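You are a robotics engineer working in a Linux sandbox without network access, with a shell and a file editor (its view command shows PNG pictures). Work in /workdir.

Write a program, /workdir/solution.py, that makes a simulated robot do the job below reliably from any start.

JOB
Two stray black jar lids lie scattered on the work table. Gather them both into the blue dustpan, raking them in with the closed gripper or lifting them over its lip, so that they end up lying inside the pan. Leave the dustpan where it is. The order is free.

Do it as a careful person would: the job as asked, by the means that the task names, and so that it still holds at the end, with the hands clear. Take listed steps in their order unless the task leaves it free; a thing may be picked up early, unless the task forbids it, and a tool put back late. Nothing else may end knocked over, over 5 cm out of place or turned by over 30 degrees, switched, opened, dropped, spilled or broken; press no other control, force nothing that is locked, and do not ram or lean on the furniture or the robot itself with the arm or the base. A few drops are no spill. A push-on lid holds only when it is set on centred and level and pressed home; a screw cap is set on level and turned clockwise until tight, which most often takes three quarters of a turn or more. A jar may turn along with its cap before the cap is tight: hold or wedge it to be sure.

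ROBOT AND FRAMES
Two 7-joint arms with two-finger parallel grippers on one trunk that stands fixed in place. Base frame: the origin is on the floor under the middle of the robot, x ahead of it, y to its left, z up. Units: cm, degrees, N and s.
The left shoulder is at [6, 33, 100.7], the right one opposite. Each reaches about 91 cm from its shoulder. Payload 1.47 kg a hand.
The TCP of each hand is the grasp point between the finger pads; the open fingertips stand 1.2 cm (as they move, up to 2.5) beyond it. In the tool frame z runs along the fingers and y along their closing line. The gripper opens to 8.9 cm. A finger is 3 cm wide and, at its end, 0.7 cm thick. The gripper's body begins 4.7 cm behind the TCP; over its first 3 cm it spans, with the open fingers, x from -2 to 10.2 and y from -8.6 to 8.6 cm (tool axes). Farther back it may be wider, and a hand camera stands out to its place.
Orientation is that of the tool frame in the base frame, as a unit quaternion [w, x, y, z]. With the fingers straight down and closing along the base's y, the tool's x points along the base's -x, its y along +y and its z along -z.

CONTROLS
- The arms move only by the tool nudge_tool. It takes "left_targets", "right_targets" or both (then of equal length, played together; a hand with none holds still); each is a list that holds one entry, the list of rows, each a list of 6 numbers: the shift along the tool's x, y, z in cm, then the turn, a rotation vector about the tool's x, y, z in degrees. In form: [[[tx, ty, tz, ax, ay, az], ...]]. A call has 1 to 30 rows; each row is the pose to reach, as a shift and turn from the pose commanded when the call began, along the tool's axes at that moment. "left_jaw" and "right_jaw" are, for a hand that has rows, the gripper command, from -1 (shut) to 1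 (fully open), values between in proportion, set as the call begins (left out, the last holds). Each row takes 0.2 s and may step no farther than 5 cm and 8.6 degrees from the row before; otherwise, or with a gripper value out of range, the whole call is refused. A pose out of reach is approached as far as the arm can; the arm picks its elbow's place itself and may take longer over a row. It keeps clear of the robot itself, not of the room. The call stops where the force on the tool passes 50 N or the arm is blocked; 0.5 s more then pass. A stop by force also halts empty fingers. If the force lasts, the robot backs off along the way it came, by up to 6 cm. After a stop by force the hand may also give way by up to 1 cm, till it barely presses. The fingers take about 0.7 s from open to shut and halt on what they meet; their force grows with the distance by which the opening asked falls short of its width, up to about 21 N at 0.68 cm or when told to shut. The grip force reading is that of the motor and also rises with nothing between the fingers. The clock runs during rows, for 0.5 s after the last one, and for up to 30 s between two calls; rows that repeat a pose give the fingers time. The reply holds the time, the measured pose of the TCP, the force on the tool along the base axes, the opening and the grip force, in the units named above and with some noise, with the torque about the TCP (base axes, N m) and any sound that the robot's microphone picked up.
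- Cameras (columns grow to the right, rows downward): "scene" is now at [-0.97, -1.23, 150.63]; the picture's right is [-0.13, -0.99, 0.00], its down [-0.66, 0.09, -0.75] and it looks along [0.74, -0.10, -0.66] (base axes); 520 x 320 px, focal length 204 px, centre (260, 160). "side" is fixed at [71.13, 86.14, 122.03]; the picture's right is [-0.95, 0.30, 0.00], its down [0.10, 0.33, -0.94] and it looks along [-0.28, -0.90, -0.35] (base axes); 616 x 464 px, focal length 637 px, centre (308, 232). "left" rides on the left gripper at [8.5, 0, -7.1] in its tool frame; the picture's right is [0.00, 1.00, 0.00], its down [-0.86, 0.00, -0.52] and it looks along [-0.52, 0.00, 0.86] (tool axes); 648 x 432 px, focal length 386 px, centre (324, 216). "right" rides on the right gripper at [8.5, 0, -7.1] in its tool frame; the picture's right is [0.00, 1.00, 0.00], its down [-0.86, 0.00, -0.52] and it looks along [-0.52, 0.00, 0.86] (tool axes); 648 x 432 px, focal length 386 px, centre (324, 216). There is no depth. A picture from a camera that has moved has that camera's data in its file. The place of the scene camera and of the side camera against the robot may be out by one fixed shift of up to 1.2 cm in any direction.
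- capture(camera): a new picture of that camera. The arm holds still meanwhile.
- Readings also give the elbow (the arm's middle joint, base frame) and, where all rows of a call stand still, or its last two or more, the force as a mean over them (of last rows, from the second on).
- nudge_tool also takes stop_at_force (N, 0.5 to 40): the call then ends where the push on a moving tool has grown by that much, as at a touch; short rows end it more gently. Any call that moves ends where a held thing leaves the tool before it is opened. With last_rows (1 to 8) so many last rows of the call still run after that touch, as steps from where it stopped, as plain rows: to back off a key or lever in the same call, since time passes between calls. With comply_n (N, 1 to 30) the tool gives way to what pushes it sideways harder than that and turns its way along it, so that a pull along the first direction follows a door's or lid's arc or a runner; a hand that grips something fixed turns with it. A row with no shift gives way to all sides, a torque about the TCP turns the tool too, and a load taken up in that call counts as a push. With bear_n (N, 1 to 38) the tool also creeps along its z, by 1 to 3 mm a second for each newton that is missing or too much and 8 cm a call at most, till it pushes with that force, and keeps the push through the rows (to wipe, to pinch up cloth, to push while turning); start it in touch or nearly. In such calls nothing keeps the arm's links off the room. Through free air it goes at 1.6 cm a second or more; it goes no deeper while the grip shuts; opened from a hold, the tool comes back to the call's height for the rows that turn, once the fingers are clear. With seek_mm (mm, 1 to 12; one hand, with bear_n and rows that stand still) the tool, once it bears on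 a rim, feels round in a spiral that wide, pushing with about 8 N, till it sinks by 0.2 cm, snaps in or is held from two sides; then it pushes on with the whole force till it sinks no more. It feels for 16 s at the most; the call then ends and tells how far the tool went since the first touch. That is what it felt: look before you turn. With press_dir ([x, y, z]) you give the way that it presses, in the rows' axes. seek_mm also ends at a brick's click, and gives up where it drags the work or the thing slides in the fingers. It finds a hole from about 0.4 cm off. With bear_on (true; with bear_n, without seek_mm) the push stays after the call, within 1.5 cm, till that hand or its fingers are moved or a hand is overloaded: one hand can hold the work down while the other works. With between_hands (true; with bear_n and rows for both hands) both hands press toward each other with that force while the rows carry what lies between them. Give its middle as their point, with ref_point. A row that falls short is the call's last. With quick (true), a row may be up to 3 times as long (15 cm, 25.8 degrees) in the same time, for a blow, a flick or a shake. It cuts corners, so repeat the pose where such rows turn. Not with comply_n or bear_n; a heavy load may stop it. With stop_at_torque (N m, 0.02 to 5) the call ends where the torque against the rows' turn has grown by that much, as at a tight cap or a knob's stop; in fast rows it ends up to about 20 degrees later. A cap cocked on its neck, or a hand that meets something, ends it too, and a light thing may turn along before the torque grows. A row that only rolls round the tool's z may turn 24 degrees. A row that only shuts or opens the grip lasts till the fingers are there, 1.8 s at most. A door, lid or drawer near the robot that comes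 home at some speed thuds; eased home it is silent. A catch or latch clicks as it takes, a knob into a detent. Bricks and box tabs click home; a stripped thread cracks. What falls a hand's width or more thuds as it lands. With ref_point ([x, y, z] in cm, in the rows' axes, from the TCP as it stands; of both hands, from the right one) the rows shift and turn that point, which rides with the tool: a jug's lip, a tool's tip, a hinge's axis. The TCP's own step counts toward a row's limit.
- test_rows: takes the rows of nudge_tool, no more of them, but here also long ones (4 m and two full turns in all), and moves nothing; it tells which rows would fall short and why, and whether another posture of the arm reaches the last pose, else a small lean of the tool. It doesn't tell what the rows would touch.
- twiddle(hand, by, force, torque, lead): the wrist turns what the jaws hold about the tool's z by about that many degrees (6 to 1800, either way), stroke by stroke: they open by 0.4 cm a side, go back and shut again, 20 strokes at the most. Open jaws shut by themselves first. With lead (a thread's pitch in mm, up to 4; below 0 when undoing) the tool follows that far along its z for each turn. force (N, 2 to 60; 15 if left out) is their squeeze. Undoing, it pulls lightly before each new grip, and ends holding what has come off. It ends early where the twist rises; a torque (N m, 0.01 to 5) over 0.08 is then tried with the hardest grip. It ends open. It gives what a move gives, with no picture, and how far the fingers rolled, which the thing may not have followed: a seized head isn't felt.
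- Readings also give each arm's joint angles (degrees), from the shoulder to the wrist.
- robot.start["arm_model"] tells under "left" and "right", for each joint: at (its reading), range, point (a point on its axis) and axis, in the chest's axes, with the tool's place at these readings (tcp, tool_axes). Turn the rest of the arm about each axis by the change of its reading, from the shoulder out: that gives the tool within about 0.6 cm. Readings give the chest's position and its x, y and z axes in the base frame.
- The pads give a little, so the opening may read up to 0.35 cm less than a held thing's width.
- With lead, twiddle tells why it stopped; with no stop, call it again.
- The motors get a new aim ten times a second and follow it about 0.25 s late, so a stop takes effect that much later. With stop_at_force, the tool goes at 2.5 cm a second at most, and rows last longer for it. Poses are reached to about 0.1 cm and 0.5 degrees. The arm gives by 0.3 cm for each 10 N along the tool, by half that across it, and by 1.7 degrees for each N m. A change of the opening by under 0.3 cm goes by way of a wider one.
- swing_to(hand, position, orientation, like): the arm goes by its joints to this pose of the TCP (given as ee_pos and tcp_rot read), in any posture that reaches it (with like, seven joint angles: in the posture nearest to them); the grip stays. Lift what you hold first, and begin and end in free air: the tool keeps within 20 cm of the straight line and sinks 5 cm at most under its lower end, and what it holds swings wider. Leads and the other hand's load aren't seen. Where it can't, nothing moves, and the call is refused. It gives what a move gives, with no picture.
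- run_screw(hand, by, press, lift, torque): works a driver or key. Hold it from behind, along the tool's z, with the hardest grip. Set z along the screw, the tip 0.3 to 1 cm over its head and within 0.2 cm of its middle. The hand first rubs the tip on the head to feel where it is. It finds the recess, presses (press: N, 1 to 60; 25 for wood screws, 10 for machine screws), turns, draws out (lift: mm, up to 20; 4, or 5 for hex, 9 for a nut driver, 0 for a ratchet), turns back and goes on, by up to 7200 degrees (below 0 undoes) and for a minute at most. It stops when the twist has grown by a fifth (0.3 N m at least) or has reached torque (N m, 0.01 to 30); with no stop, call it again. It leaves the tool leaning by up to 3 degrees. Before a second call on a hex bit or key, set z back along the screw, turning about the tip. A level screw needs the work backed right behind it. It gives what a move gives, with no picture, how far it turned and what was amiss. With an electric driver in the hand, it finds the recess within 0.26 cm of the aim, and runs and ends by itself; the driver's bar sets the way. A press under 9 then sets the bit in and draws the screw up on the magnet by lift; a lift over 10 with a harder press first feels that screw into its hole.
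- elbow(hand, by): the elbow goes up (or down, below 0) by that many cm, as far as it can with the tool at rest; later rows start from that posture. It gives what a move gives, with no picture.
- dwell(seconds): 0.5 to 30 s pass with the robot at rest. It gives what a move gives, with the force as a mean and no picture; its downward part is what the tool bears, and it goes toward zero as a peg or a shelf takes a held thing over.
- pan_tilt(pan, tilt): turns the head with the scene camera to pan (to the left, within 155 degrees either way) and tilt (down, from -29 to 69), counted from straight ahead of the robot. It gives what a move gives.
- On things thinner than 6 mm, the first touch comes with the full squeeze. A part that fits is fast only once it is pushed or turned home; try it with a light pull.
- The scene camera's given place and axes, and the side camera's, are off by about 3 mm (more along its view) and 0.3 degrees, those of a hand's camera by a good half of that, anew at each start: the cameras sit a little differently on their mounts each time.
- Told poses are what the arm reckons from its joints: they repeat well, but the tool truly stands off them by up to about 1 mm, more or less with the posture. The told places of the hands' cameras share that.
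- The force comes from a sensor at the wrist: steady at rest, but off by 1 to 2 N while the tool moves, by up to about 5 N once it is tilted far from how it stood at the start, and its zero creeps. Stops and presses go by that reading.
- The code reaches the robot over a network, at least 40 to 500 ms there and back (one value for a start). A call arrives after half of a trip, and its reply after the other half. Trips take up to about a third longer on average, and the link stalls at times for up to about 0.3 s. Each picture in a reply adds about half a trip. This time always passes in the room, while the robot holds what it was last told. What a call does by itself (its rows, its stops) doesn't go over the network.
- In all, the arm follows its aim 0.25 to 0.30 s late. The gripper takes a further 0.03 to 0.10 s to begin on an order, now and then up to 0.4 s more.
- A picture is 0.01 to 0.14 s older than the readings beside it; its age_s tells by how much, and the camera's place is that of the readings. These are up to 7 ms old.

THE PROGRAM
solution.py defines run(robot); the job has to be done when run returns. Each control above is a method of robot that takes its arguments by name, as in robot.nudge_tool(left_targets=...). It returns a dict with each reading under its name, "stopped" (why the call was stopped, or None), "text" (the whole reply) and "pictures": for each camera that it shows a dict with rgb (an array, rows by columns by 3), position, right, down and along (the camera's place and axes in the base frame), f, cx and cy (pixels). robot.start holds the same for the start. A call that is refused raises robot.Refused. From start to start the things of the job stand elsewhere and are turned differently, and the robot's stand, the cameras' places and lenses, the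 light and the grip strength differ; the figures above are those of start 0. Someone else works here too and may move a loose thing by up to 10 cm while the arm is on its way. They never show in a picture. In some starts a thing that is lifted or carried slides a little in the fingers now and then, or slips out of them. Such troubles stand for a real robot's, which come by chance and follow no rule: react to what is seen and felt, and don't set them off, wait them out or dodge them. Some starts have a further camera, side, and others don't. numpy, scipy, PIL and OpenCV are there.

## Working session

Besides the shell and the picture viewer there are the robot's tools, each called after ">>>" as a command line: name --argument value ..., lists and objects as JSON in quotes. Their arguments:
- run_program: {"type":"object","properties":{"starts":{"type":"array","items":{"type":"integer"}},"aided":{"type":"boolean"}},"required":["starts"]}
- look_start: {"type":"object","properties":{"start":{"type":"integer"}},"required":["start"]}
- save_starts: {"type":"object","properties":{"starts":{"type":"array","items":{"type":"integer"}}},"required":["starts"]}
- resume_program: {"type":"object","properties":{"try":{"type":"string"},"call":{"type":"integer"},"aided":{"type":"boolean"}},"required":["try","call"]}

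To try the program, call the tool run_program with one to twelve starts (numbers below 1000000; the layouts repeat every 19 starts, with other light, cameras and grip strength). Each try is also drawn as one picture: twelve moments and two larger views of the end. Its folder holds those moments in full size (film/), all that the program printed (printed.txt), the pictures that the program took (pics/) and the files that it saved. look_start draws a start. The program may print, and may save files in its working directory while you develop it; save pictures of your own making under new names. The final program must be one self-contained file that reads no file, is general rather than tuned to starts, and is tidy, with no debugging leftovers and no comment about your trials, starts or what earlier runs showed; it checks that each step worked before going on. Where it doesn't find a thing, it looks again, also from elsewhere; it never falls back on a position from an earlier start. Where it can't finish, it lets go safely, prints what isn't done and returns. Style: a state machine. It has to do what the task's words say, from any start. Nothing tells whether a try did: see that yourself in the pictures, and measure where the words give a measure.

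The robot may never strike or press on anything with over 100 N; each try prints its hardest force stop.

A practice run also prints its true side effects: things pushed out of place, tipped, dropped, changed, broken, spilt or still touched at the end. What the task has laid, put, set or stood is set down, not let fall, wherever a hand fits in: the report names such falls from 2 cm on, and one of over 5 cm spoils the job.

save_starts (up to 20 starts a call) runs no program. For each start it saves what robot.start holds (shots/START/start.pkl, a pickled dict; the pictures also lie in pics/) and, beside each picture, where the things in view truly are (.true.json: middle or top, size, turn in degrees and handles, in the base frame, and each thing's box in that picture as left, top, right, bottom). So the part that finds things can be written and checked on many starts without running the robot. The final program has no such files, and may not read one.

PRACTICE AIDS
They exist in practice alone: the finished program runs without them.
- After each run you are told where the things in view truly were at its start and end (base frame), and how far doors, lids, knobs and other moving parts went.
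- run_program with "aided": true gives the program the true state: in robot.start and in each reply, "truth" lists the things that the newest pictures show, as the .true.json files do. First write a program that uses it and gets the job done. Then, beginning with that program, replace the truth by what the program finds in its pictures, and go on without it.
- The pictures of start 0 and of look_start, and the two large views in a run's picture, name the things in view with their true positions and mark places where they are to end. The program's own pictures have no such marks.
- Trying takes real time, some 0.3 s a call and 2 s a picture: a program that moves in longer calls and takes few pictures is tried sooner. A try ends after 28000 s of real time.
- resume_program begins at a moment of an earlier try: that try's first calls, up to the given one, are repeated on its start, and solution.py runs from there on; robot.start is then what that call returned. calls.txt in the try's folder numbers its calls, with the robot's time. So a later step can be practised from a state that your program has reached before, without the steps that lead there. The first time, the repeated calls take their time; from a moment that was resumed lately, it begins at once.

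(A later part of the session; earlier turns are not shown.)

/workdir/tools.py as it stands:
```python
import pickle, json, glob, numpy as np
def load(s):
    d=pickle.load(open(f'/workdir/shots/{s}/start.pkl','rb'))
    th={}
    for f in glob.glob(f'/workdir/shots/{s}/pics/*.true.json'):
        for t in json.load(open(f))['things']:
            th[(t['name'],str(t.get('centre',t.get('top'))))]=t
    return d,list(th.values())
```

View /workdir/pics/m_scene0.png

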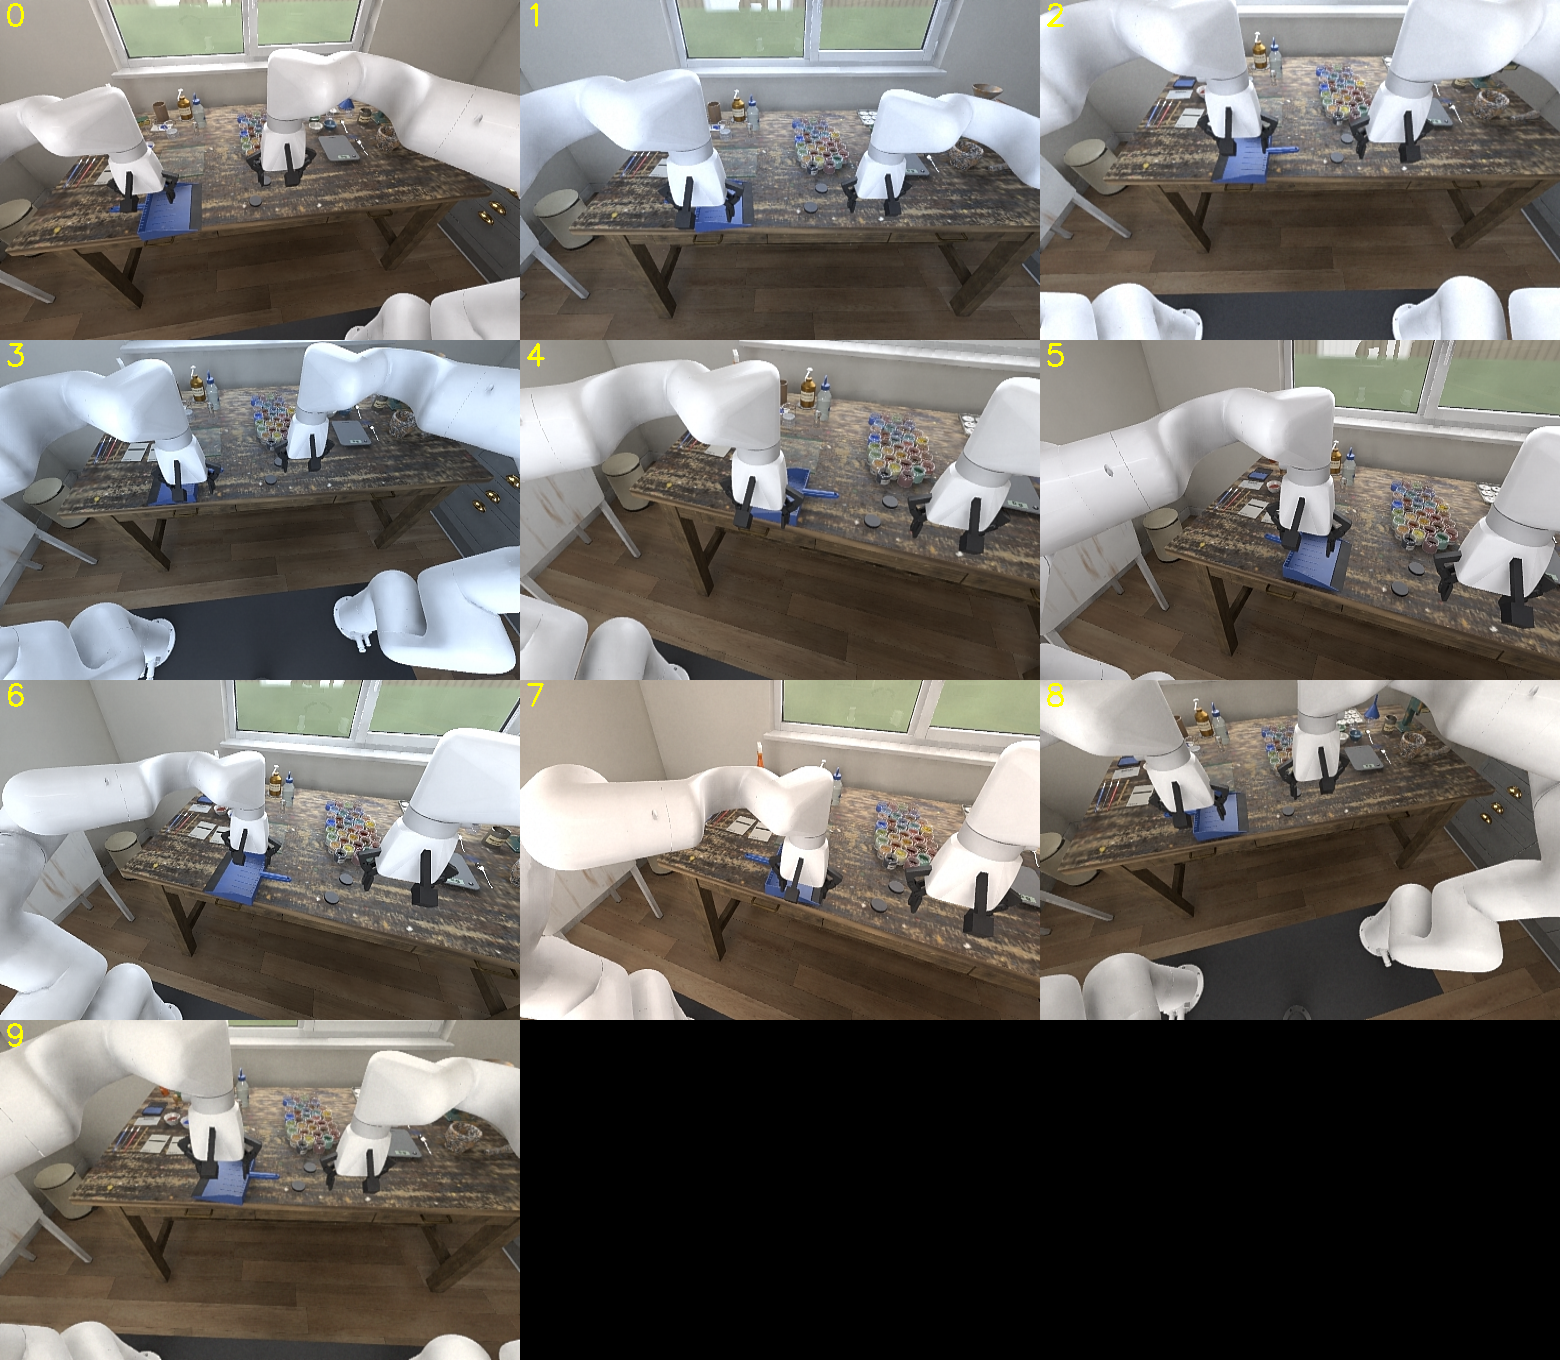

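View /workdir/pics/m_scene1.png

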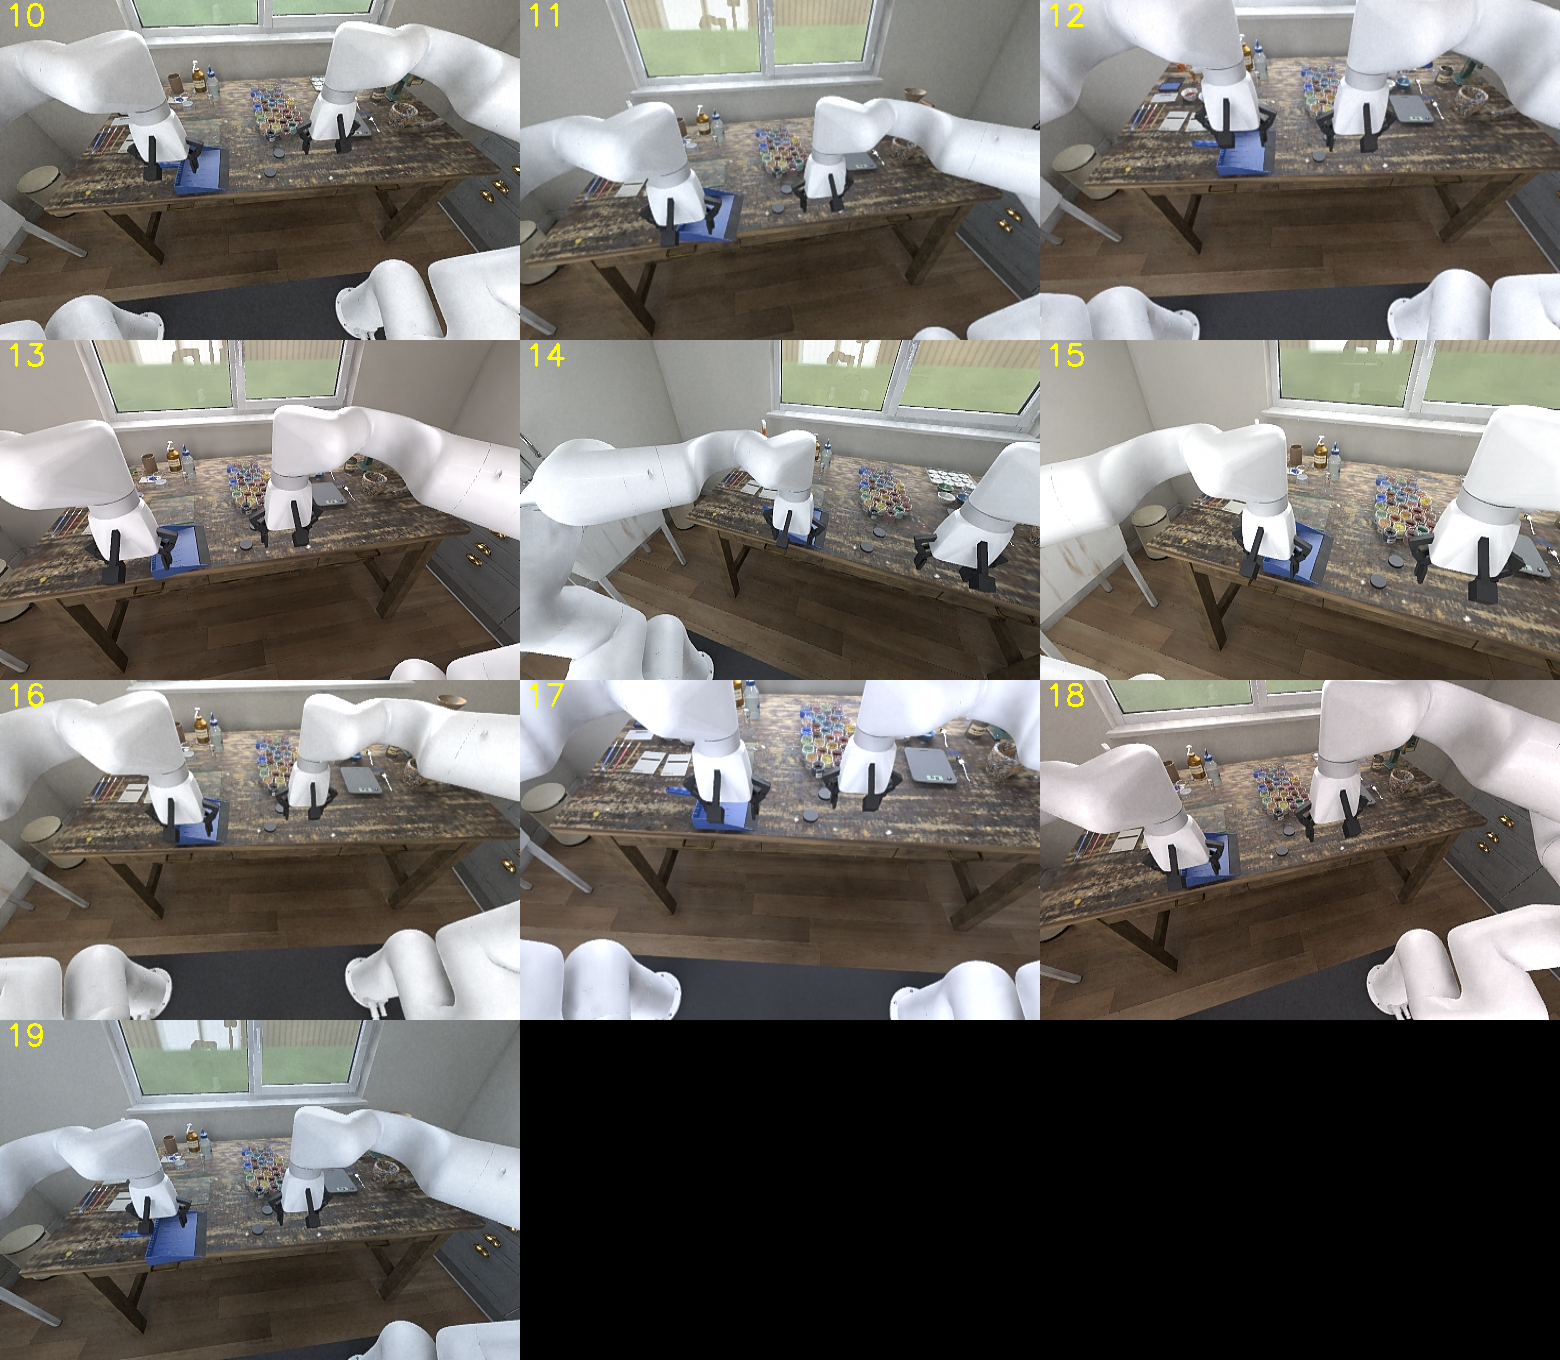

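View /workdir/pics/m_left0.png

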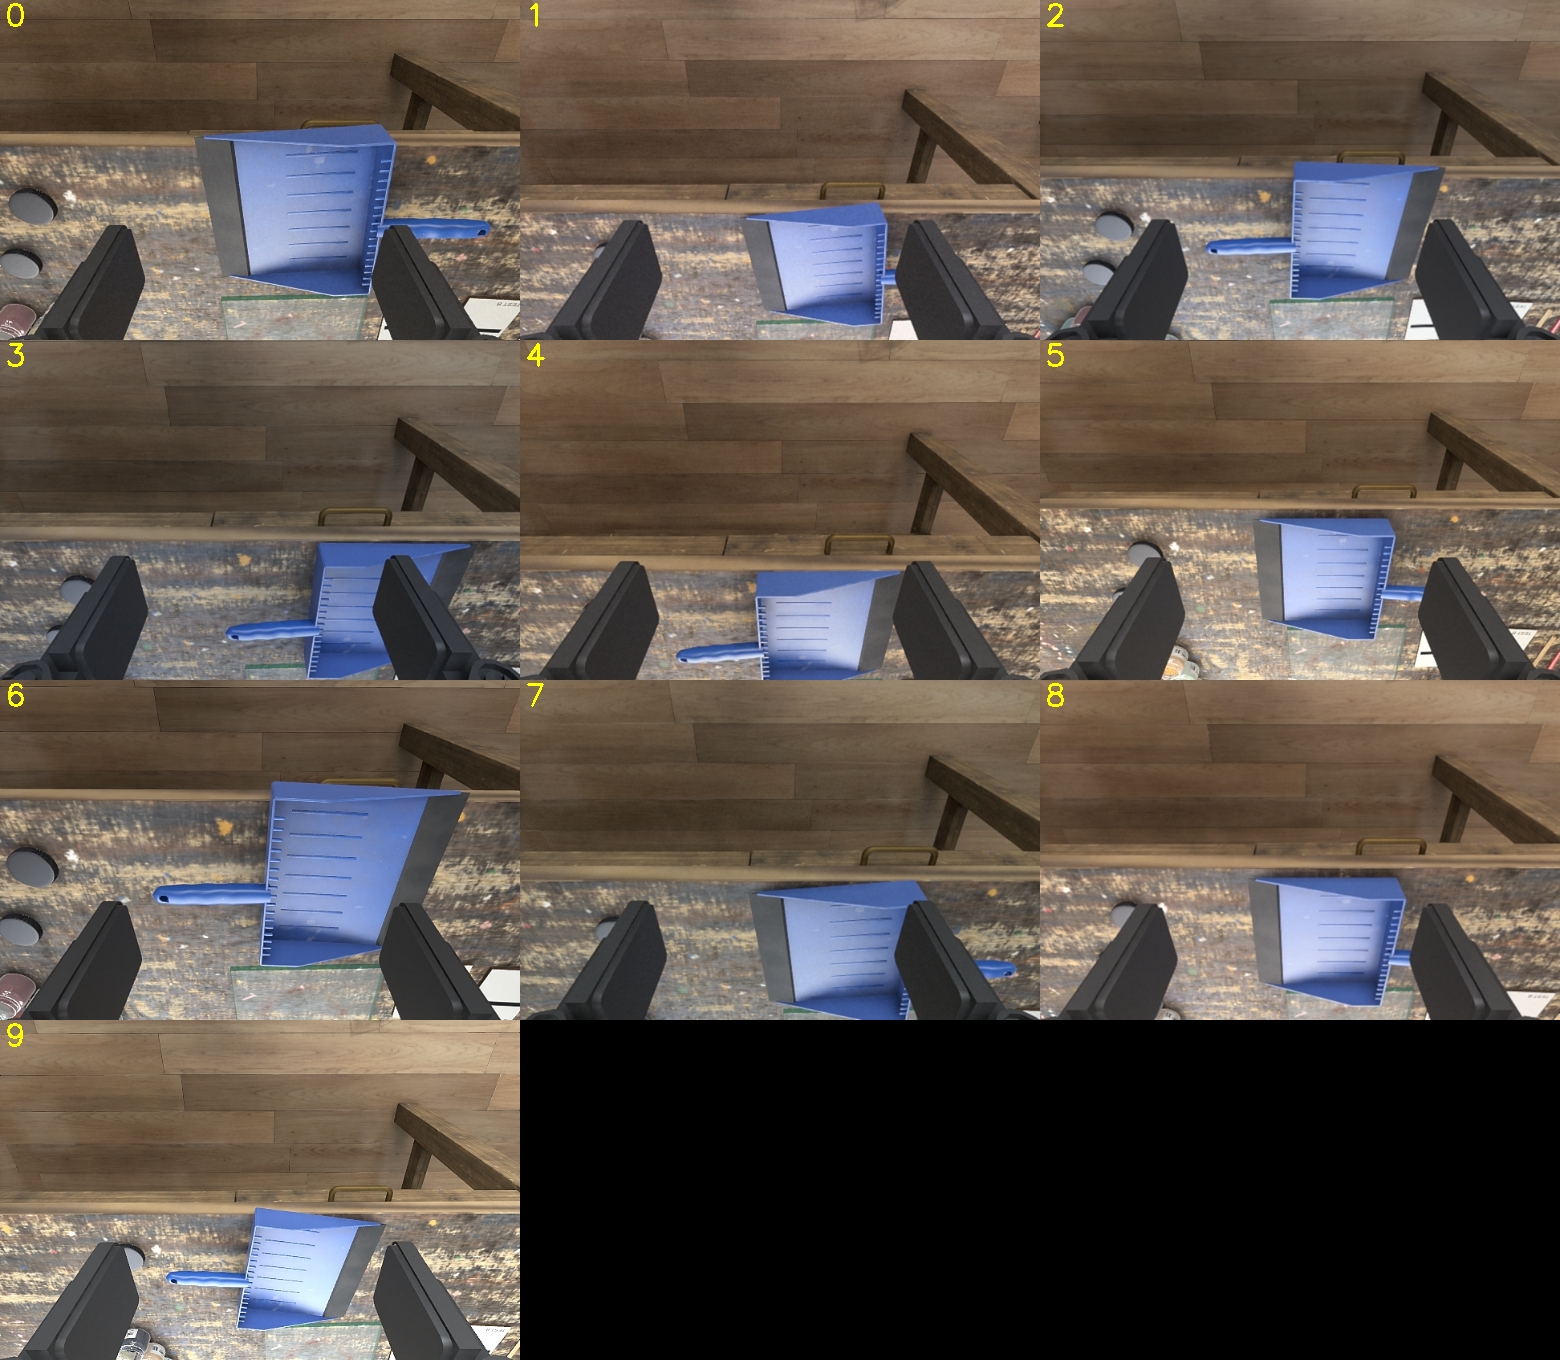

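View /workdir/pics/m_right0.png

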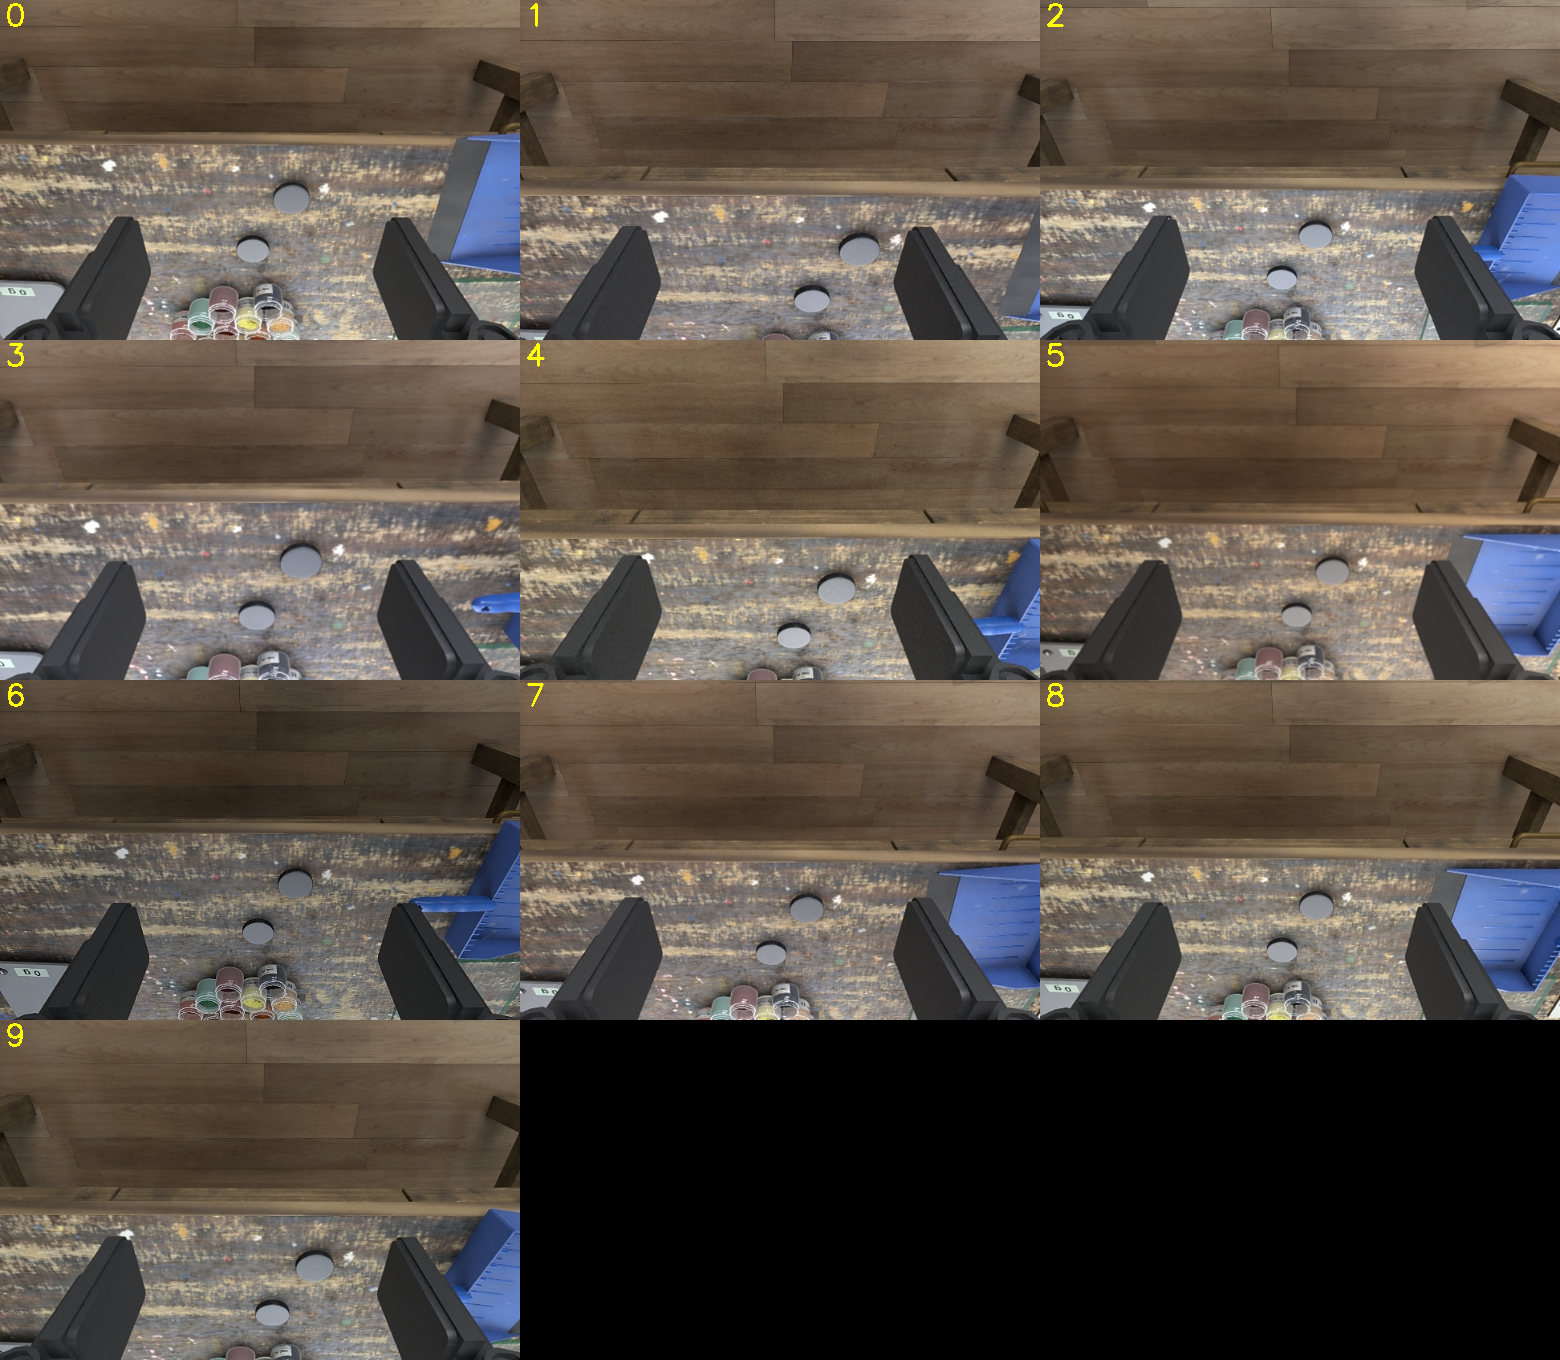

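```bash
cd /workdir; cat > probe_base.py <<'E'
import numpy as np, pickle
from scipy.spatial.transform import Rotation as Rot
def rot_of(q): return Rot.from_quat([q[1],q[2],q[3],q[0]])
def attitude(yaw=0,tilt=0):
    return Rot.from_euler('z',yaw,degrees=True)*Rot.from_euler('y',180-tilt,degrees=True)
class P:
    def __init__(s,robot):
        s.r=robot; s.last=dict(robot.start); s.log=[]
        s.truth=robot.start.get('truth')
    def upd(s,rep,tag=''):
        s.last.update(rep)
        for c,p in rep.get('pictures',{}).items():
            s.log.append(dict(tag=tag,cam=c,pic=p,truth=rep.get('truth'),read={k:v for k,v in s.last.items() if k not in('pictures','truth','arm_model','text')}))
        return rep
    def pose(s,h): return np.array(s.last[h+'_ee_pos']),rot_of(s.last[h+'_tcp_rot'])
    def rows(s,h,p,R,step=4,n=None):
        p0,R0=s.pose(h); d=R0.inv().apply(np.array(p)-p0); rv=(R0.inv()*R).as_rotvec(degrees=True)
        n=n or int(max(1,np.ceil(np.linalg.norm(d)/step),np.ceil(np.linalg.norm(rv)/8)))
        return [[float(v) for v in np.r_[d,rv]*(i+1)/n] for i in range(n)]
    def go(s,h,p,R,step=4,jaw=None,hold=0,**kw):
        rows=s.rows(h,p,R,step); rows+=[rows[-1]]*hold
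        a={h+'_targets':[rows]}
        if jaw is not None: a[h+'_jaw']=jaw
        rep=s.upd(s.r.nudge_tool(**a,**kw))
        q,Q=s.pose(h)
        print(h,'to',np.round(p,2),'at',q,'rot err',np.round((Q*R.inv()).as_rotvec(degrees=True),2),'F',rep[h+'_ft_force'],'w',rep[h+'_width'],rep[h+'_grip_force'],'t',rep['clock'],'stop',rep['stopped'],list(rep.get('pictures',{})),rep[h+'_joint angles'])
        return rep
    def cap(s,c,tag=''):
        return s.upd(s.r.capture(camera=c),tag)
    def save(s): pickle.dump(s.log,open('log.pkl','wb'))
E
cp probe_base.py solution.py; cat >> solution.py <<'E'
def run(robot):
    s=P(robot)
    s.go('left',[55,16,115],attitude()); s.go('right',[55,-16,115],attitude())
    r=s.cap('left','survey'); print(r['text']); print(r.keys()); print(r['truth'])
    pan=[t for t in r['truth'] if t['name']=='dustpan' and 'top' in t][0]
    r=s.cap('right','survey')
    lids=sorted([t['centre'] for t in r['truth'] if t['name']=='jar lid'])
    for x,t in [(72,0),(74,0),(76,0),(78,0),(78,10),(80,10),(82,10),(82,20),(85,20)]:
        print(x,t,robot.test_rows(right_targets=[s.rows('right',[x,-18,84.3],attitude(12,t))])['text'])
    print(robot.test_rows(right_targets=[s.rows('right',[90,-18,84.3],attitude(12,0))]))
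    s.go('left',[45,30,112],attitude())
    x,y,_=lids[0]
    R=attitude(15)
    s.go('right',[x,y,96],R); s.cap('right','hover')
    s.go('right',[x,y,87],R); r=s.cap('right','low')
    x,y,_=min([t['centre'] for t in r['truth'] if t['name']=='jar lid'],key=lambda c:np.hypot(c[0]-x,c[1]-y))
    s.go('right',[x,y,86],R)
    r=s.go('right',[x,y,82.6],R,step=0.25,stop_at_force=3); print(r['text']); s.cap('right','touch')
    s.go('right',[x,y,84.35],R)
    r=s.go('right',[x,y,84.35],R,jaw=-1); print(r['text']); s.cap('right','grip'); s.cap('side','grip')
    s.go('right',[x,y,86.5],R,step=1); s.cap('right','lift')
    s.go('right',[x-3,y+10,86.5],R,step=2)
    r=s.go('right',[x-3,y+10,83.8],R,step=0.25,stop_at_force=3); print(r['text'])
    p,_=s.pose('right')
    s.go('right',p,R,jaw=0.7); s.cap('right','released')
    s.go('right',p+[0,0,12],R)
    s.go('right',[45,-25,112],attitude(),jaw=1)
    x,y=x-3,y+10
    R=attitude(-25)
    s.go('left',[x,y,96],R); s.cap('left','hover')
    s.go('left',[x,y,86],R); r=s.cap('left','low')
    x,y,_=min([t['centre'] for t in r['truth'] if t['name']=='jar lid'],key=lambda c:np.hypot(c[0]-x,c[1]-y))
    s.go('left',[x,y,86],R,jaw=0.7)
    r=s.go('left',[x,y,83],R,step=0.15,stop_at_force=3); print(r['text'])
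    s.go('left',[x,y,84.35],R)
    s.go('left',[x,y,84.35],R,jaw=-1); s.cap('left','grip');s.cap('side','grip')
    s.go('left',[x,y,92],R,step=2); s.cap('left','lift')
    px,py,_=pan['top']; R=attitude(0)
    s.go('left',[px+3,py,92],R,step=3); s.cap('left','overpan')
    s.go('left',[px+3,py,87],R,step=2)
    r=s.go('left',[px+3,py,84],R,step=0.2,stop_at_force=3); print(r['text']); s.cap('side','placed')
    p,_=s.pose('left')
    s.go('left',p,R,jaw=0.6); s.cap('left','released')
    s.go('left',p+[0,0,12],R); s.cap('left','above')
    s.go('left',[px-8,py,110],R,jaw=1); s.cap('left','check')
    s.save()
E
```

```text
(no output)
```

>>> run_program --starts '[1]' --aided true

```text
start 1: the program ran to its end; ended at 58 s after 57 calls; force stops 0; side effects: none; picture: runs/002_start1/film.png
truly, at the start (base frame, cm): jar lid middle [67.0, -12.0, 82.5], turned -90.0 degrees; dustpan top [69.1, 24.9, 82.5], turned -82.0 degrees; jar lid middle [78.0, -18.0, 82.5], turned -90.0 degrees
truly, at the end (base frame, cm): jar lid middle [70.0, 18.0, 82.9], turned -71.0 degrees; dustpan top [69.3, 24.0, 82.5], turned -84.0 degrees; jar lid middle [78.0, -18.0, 82.5], turned -90.0 degrees; dustpan middle [68.8, 27.8, 85.2], turned -84.0 degrees; lid drawer middle [81.0, 30.0, 70.3], slid to 0.0 (shut 0.0, open 36.0)
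truly, parts that move: lid drawer slides from 0 (shut) to 360 (open) mm: 0 at the start, 0 to 0 on the way, 0 at the end
0.2, -0.2, 0.3] w 5.55 27.6 t 42.3 stop None [] [33.5, 49.9, -4.0, 63.6, 3.1, 66.4, -175.3]
left to [64.1 -2.1 92. ] at [64.05 -2.07 91.99] rot err [ 0.16  0.2  -0.07] F [-0.1, 0.0, -0.4] w 5.55 27.8 t 44.0 stop None [] [32.7, 47.6, -3.0, 55.1, 2.3, 77.6, -174.9]
left to [72.1 24.9 92. ] at [72.13 24.94 91.96] rot err [-0.11  0.11 -0.11] F [0.0, -0.2, 0.0] w 0.0 22.6 t 47.5 stop stopped in row 10 (left hand): the held thing left the tool; the commanded pose is now the measured one [] [11.0, 43.8, -7.1, 61.8, 5.1, 74.8, -175.5]
left to [72.1 24.9 87. ] at [72.07 24.9  87.06] rot err [-0.11  0.11 -0.11] F [-0.2, -0.4, 0.2] w 0.0 22.0 t 48.9 stop None [] [10.9, 45.1, -6.3, 67.6, 4.9, 67.6, -175.5]
left to [72.1 24.9 84. ] at [72.13 24.86 84.81] rot err [-0.11  0.11 -0.11] F [-0.5, 0.2, 0.8] w 0.0 22.4 t 52.3 stop stopped in row 14 (left hand): the force on the tool changed by as much as was asked; the commanded pose now lies on the row's line, as far along as the tool got [] [10.7, 46.4, -5.9, 69.1, 4.8, 64.8, -175.5]
clock: 52.3
left_ee_pos: [72.13, 24.86, 84.81]
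left_tcp_rot: [-0.001, 0.001, 1.0, -0.001]
left_ft_force: [-0.5, 0.2, 0.8]
left_wrist_torque: [-0.01, -0.06, 0.0]
left_width: 0.0
left_grip_force: 22.4
left_joint angles: [10.7, 46.4, -5.9, 69.1, 4.8, 64.8, -175.5]
left_elbow: [30.5, 28.89, 117.09]
right_ee_pos: [44.96, -24.97, 111.99]
right_tcp_rot: [0.0, 0.001, 1.0, 0.001]
right_ft_force: [0.1, 0.0, -0.1]
right_wrist_torque: [0.0, 0.01, 0.01]
right_width: 8.87
right_grip_force: 0.0
right_joint angles: [110.8, -55.0, -54.5, 102.9, -45.0, 109.5, -126.4]
right_elbow: [17.91, -52.3, 119.99]
left joints allow a turn about the tool's z of: [0.0, -360.0]
chest position: [-0.01, -0.0, 100.7]
chest axes: [[1.0, 0.0, 0.0], [0.0, 1.0, 0.0], [0.0, 0.0, 1.0]]
head pan, tilt: [-0.1, 36.7]
stopped in row 14 (left hand): the force on the tool changed by as much as was asked; the commanded pose now lies on the row's line, as far along as the tool got
left to [72.13 24.86 84.81] at [72.12 24.88 84.79] rot err [0.34 0.11 0.34] F [-0.3, -0.2, -0.2] w 7.07 0.1 t 53.9 stop None [] [11.0, 46.4, -6.1, 69.1, 4.5, 64.8, -174.9]
left to [72.13 24.86 96.81] at [72.05 24.88 96.84] rot err [-0.23 -0.34  0.34] F [-0.2, -0.2, 0.2] w 7.07 0.0 t 55.6 stop None [] [9.5, 43.1, -4.8, 54.9, 3.5, 81.8, -174.2]
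left to [ 61.1  24.9 110. ] at [ 61.16  24.91 109.94] rot err [ 0.23  0.   -0.23] F [-0.3, -0.1, -0.2] w 8.87 0.1 t 58.3 stop None [] [11.4, 17.7, -3.7, 72.5, 0.8, 89.9, -172.4]
```

```bash
cd /workdir; ls runs/002_start1 runs/002_start1/pics | head -30; grep -v -E '^(left_|right_|chest|head|clock)' runs/002_start1/printed.txt | cut -c1-420 | head -60
```

```text
runs/002_start1:
calls.txt
film
film.png
log.pkl
pics
printed.txt
solution.py

runs/002_start1/pics:
000_left.json
000_left.png
000_right.json
000_right.png
000_scene.json
000_scene.png
000_side.json
000_side.png
003_left.json
003_left.png
004_right.json
004_right.png
018_right.json
018_right.png
020_right.json
020_right.png
024_right.json
024_right.png
027_right.json
027_right.png
left to [ 55  16 115] at [ 55.04  16.04 114.94] rot err [0.   0.11 0.  ] F [-0.2, 0.0, 0.0] w 8.87 0.1 t 1.8 stop None [] [50.3, 14.2, -39.0, 72.2, 8.9, 96.6, -166.8]
right to [ 55 -16 115] at [ 54.96 -16.04 115.09] rot err [0.   0.11 0.  ] F [0.0, 0.4, 0.0] w 8.87 0.1 t 3.2 stop None [] [145.4, -30.2, -98.2, 70.3, -30.6, 103.0, -141.6]
taken
dict_keys(['stopped', 'text', 'taken', 'truth', 'pictures'])
[{'name': 'jar lid', 'centre': [67.0, -12.0, 82.5], 'size': [5.6, 5.6, 1.0], 'yaw': -90.0, 'tilt': 0, 'foot_top_z': [82.0, 83.0]}, {'name': 'dustpan', 'top': [69.1, 24.9, 82.5], 'size': [14.3, 20.2], 'yaw': -82.0}, {'name': 'jar lid', 'centre': [78.0, -18.0, 82.5], 'size': [5.6, 5.6, 1.0], 'yaw': -90.0, 'tilt': 0, 'foot_top_z': [82.0, 83.0]}, {'name': 'dustpan', 'centre': [68.6, 28.6, 85.2], 'size': [34.3, 24.5, 6.4]
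72 0 every row is in reach
74 0 every row is in reach
76 0 every row is in reach
78 0 right hand would fall short: row 10 (row 10: joint 1 at its end (1 is at the shoulder); short by 4.0 cm and 1.0 degrees; no clear posture reaches the last pose from here; it does with the tool turned by [3.0, -15.0, 0.0] degrees about the base axes)
78 10 every row is in reach
80 10 every row is in reach
82 10 right hand would fall short: row 11 (row 11: joint 1 at its end (1 is at the shoulder); short by 3.3 cm and 1.0 degrees; no clear posture reaches the last pose from here; it does with the tool turned by [3.0, -15.0, 0.0] degrees about the base axes)
82 20 every row is in reach
85 20 right hand would fall short: row 11 (row 11: joint 1 at its end (1 is at the shoulder); short by 0.8 cm and 0.0 degrees; another posture of the arm reaches the last pose)
{'stopped': None, 'text': 'right hand would fall short: row 6, 7, 8, 9, 10, 11, 12 (row 6: joint 1 at its end (1 is at the shoulder); short by 1.6 cm and 0.0 degrees; no clear posture reaches the last pose from here)', 'right hand would fall short': 'row 6, 7, 8, 9, 10, 11, 12 (row 6: joint 1 at its end (1 is at the shoulder); short by 1.6 cm and 0.0 degrees; no clear posture reaches the last pose from here)', 'truth
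left to [ 45  30 112] at [ 45.01  30.01 112.01] rot err [0. 0. 0.] F [0.0, 0.1, -0.1] w 8.87 0.0 t 6.3 stop None [] [52.5, -21.5, -37.8, 107.9, -13.0, 89.4, -163.2]
right to [ 67. -12.  96.] at [ 67.04 -12.07  95.9 ] rot err [-0.24  0.08  0.17] F [0.4, -0.1, 0.0] w 8.87 0.2 t 8.4 stop None [] [165.2, -54.1, -113.4, 63.2, -48.2, 88.9, -154.9]
right to [ 67. -12.  87.] at [ 66.99 -11.91  87.09] rot err [ 0.37 -0.18 -0.18] F [0.4, 0.1, 0.1] w 8.87 0.0 t 10.0 stop None [] [161.2, -59.2, -114.4, 73.6, -52.7, 78.3, -150.7]
right to [ 67. -12.  86.] at [ 66.95 -11.94  86.04] rot err [-0.23 -0.03  0.17] F [0.1, 0.0, -0.1] w 8.87 0.1 t 11.0 stop None [] [161.4, -59.9, -115.0, 74.0, -53.5, 77.7, -150.6]
right to [ 67.  -12.   82.6] at [ 67.06 -12.05  83.19] rot err [-0.11 -0.01  0.17] F [0.2, -0.1, 0.2] w 8.87 0.1 t 14.2 stop stopped in row 13 (right hand): the force on the tool changed by as much as was asked; the commanded pose now lies on the row's line, as far along as the tool got [] [161.7, -61.1, -117.5, 75.5, -53.9, 74.4, -150.4]
right joints allow a turn about the tool's z of: [330.0, -30.0]
stopped in row 13 (right hand): the force on the tool changed by as much as was asked; the commanded pose now lies on the row's line, as far along as the tool got
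right to [ 67.   -12.    84.35] at [ 66.96 -11.96  84.36] rot err [ 0.36 -0.07 -0.3 ] F [0.0, -0.1, -0.1] w 8.87 0.1 t 15.3 stop None [] [161.2, -60.4, -116.6, 75.4, -53.2, 75.1, -150.1]
right to [ 67.   -12.    84.35] at [ 67.01 -12.06  84.38] rot err [-0.14  0.21  0.06] F [0.1, 0.1, -0.1] w 5.52 28.1 t 16.6 stop None [] [161.8, -60.6, -116.7, 74.5, -53.3, 76.1, -150.7]
right joints allow a turn about the tool's z of: [330.0, -30.0]
right to [ 67.  -12.   86.5] at [ 67.02 -11.97  86.55] rot err [-0.13  0.1   0.06] F [0.2, -0.1, 0.0] w 5.52 27.9 t 18.2 stop None [] [161.8, -59.2, -115.5, 73.4, -52.5, 78.1, -151.1]
right to [64.  -2.  86.5] at [64.   -2.02 86.44] rot err [0.23 0.03 0.06] F [0.1, -0.1, -0.4] w 5.52 27.7 t 20.4 stop None [] [173.2, -61.6, -115.3, 68.7, -53.7, 79.7, -143.0]
right to [64.  -2.  83.8] at [63.99 -1.98 84.39] rot err [ 0.14 -0.21  0.06] F [0.2, 0.3, 0.3] w 5.52 27.6 t 23.1 stop stopped in row 11 (right hand): the force on the tool changed by as much as was asked; the commanded pose now lies on the row's line, as far along as the tool got [] [173.2, -61.9, -117.5, 70.6, -53.6, 76.5, -142.5]
right joints allow a turn about the tool's z of: [320.0, -30.0]
stopped in row 11 (right hand): the force on the tool changed by as much as was asked; the commanded pose now lies on the row's line, as far along as the tool got
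right to [63.99 -1.98 84.39] at [64.   -2.01 84.34] rot err [-0.39  0.3   0.06] F [0.0, 0.0, -0.2] w 7.6 0.1 t 24.0 stop None [] [174.0, -62.2, -117.8, 69.4, -53.4, 77.6, -142.9]
right to [63.99 -1.98 96.39] at [63.98 -2.02 96.43] rot err [ 0.03 -0.23 -0.3 ] F [0.0, -0.2, 0.1] w 7.6 0.1 t 25.8 stop None [] [175.5, -63.7, -98.5, 56.2, -63.7, 97.6, -143.1]
right to [ 45 -25 112] at [ 44.95 -24.98 111.91] rot err [ 0.23 -0.23 -0.11] F [0.0, 0.2, -0.3] w 8.87 0.1 t 28.3 stop None [] [110.6, -55.2, -54.3, 103.3, -45.2, 109.3, -126.4]
left to [64. -2. 96.] at [64.02 -1.95 96.05] rot err [0.16 0.2  0.29] F [-0.2, -0.2, 0.2] w 8.87 0.1 t 31.9 stop None [] [33.7, 48.6, -5.9, 46.7, 4.4, 85.1, -175.3]
left to [64. -2. 86.] at [64.02 -2.05 85.98] rot err [-0.16 -0.2  -0.18] F [-0.3, 0.1, 0.0] w 8.87 0.0 t 34.2 stop None [] [33.7, 48.5, -4.4, 63.5, 3.6, 67.9, -175.7]
left to [64.1 -2.1 86. ] at [64.12 -2.05 85.94] rot err [-0.16 -0.2  -0.18] F [-0.5, 0.0, 0.0] w 7.6 0.0 t 35.7 stop None [] [33.6, 48.8, -4.4, 63.0, 3.6, 68.0, -175.8]
left to [64.1 -2.1 83. ] at [64.13 -2.18 83.7 ] rot err [ 0.3   0.29 -0.18] F [-0.1, 0.0, 1.2] w 7.6 0.0 t 40.0 stop stopped in row 19 (left hand): the force on the tool changed by as much as was asked; the commanded pose now lies on the row's line, as far along as the tool got [] [33.5, 50.9, -4.0, 62.9, 3.3, 66.6, -175.5]
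left joints allow a turn about the tool's z of: [0.0, -360.0]
stopped in row 19 (left hand): the force on the tool changed by as much as was asked; the commanded pose now lies on the row's line, as far along as the tool got
left to [64.1  -2.1  84.35] at [64.   -2.03 84.25] rot err [-0.25 -0.06  0.29] F [-0.7, -0.2, 0.1] w 7.6 0.1 t 40.9 stop None [] [33.5, 49.3, -4.0, 65.0, 3.4, 65.6, -175.2]
left to [64.1  -2.1  84.35] at [64.2  -2.17 84.41] rot err [ 0.06 -0.25  0.04] F [-0.2, -0.2, 0.3] w 5.55 27.6 t 42.3 stop None [] [33.5, 49.9, -4.0, 63.6, 3.1, 66.4, -175.3]
left to [64.1 -2.1 92. ] at [64.05 -2.07 91.99] rot err [ 0.16  0.2  -0.07] F [-0.1, 0.0, -0.4] w 5.55 27.8 t 44.0 stop None [] [32.7, 47.6, -3.0, 55.1, 2.3, 77.6, -174.9]
left to [72.1 24.9 92. ] at [72.13 24.94 91.96] rot err [-0.11  0.11 -0.11] F [0.0, -0.2, 0.0] w 0.0 22.6 t 47.5 stop stopped in row 10 (left hand): the held thing left the tool; the commanded pose is now the measured one [] [11.0, 43.8, -7.1, 61.8, 5.1, 74.8, -175.5]
left to [72.1 24.9 87. ] at [72.07 24.9  87.06] rot err [-0.11  0.11 -0.11] F [-0.2, -0.4, 0.2] w 0.0 22.0 t 48.9 stop None [] [10.9, 45.1, -6.3, 67.6, 4.9, 67.6, -175.5]
left to [72.1 24.9 84. ] at [72.13 24.86 84.81] rot err [-0.11  0.11 -0.11] F [-0.5, 0.2, 0.8] w 0.0 22.4 t 52.3 stop stopped in row 14 (left hand): the force on the tool changed by as much as was asked; the commanded pose now lies on the row's line, as far along as the tool got [] [10.7, 46.4, -5.9, 69.1, 4.8, 64.8, -175.5]
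left joints allow a turn about the tool's z of: [0.0, -360.0]
stopped in row 14 (left hand): the force on the tool changed by as much as was asked; the commanded pose now lies on the row's line, as far along as the tool got
left to [72.13 24.86 84.81] at [72.12 24.88 84.79] rot err [0.34 0.11 0.34] F [-0.3, -0.2, -0.2] w 7.07 0.1 t 53.9 stop None [] [11.0, 46.4, -6.1, 69.1, 4.5, 64.8, -174.9]
left to [72.13 24.86 96.81] at [72.05 24.88 96.84] rot err [-0.23 -0.34  0.34] F [-0.2, -0.2, 0.2] w 7.07 0.0 t 55.6 stop None [] [9.5, 43.1, -4.8, 54.9, 3.5, 81.8, -174.2]
left to [ 61.1  24.9 110. ] at [ 61.16  24.91 109.94] rot err [ 0.23  0.   -0.23] F [-0.3, -0.1, -0.2] w 8.87 0.1 t 58.3 stop None [] [11.4, 17.7, -3.7, 72.5, 0.8, 89.9, -172.4]
```

View /workdir/runs/002_start1/film.png

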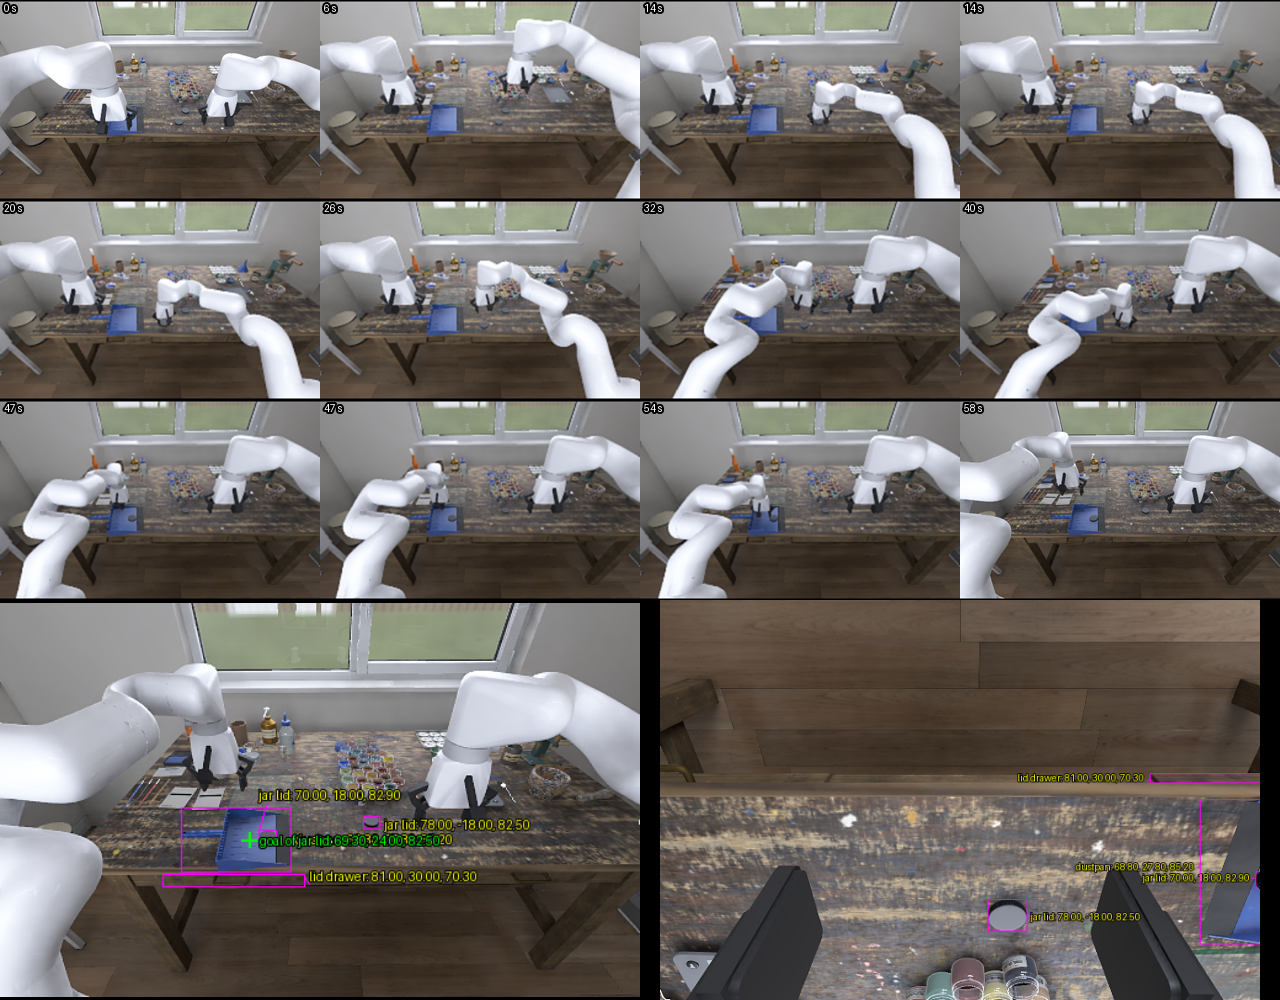

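```bash
cd /workdir; cat >> tools.py <<'E'
import cv2
def sheet(ims,name,cols=4,size=None,labels=None):
    out=[]
    for i,im in enumerate(ims):
        if im.ndim==2: im=np.dstack([im]*3)
        im=np.ascontiguousarray(im.astype(np.uint8))
        if size: im=cv2.resize(im,size,interpolation=cv2.INTER_AREA)
        im=im.copy()
        if labels: cv2.putText(im,str(labels[i]),(4,16),0,0.55,(255,255,0),1,cv2.LINE_AA)
        out.append(im)
    while len(out)%cols: out.append(np.zeros_like(out[0]))
    cv2.imwrite(f'/workdir/pics/{name}.png',np.vstack([np.hstack(out[i:i+cols]) for i in range(0,len(out),cols)])[...,::-1])
E
python3 -c "
from tools import *
L=pickle.load(open('runs/002_start1/log.pkl','rb'))
L=[l for i,l in enumerate(L) if i in (0,1,2,3,4,5,6,9,10,11,12,13,15,16,17,18)]
sheet([l['pic']['rgb'] for l in L],'a',4,(400,267),[l['cam']+' '+l['tag'] for l in L])
"
```

```text
(no output)
```

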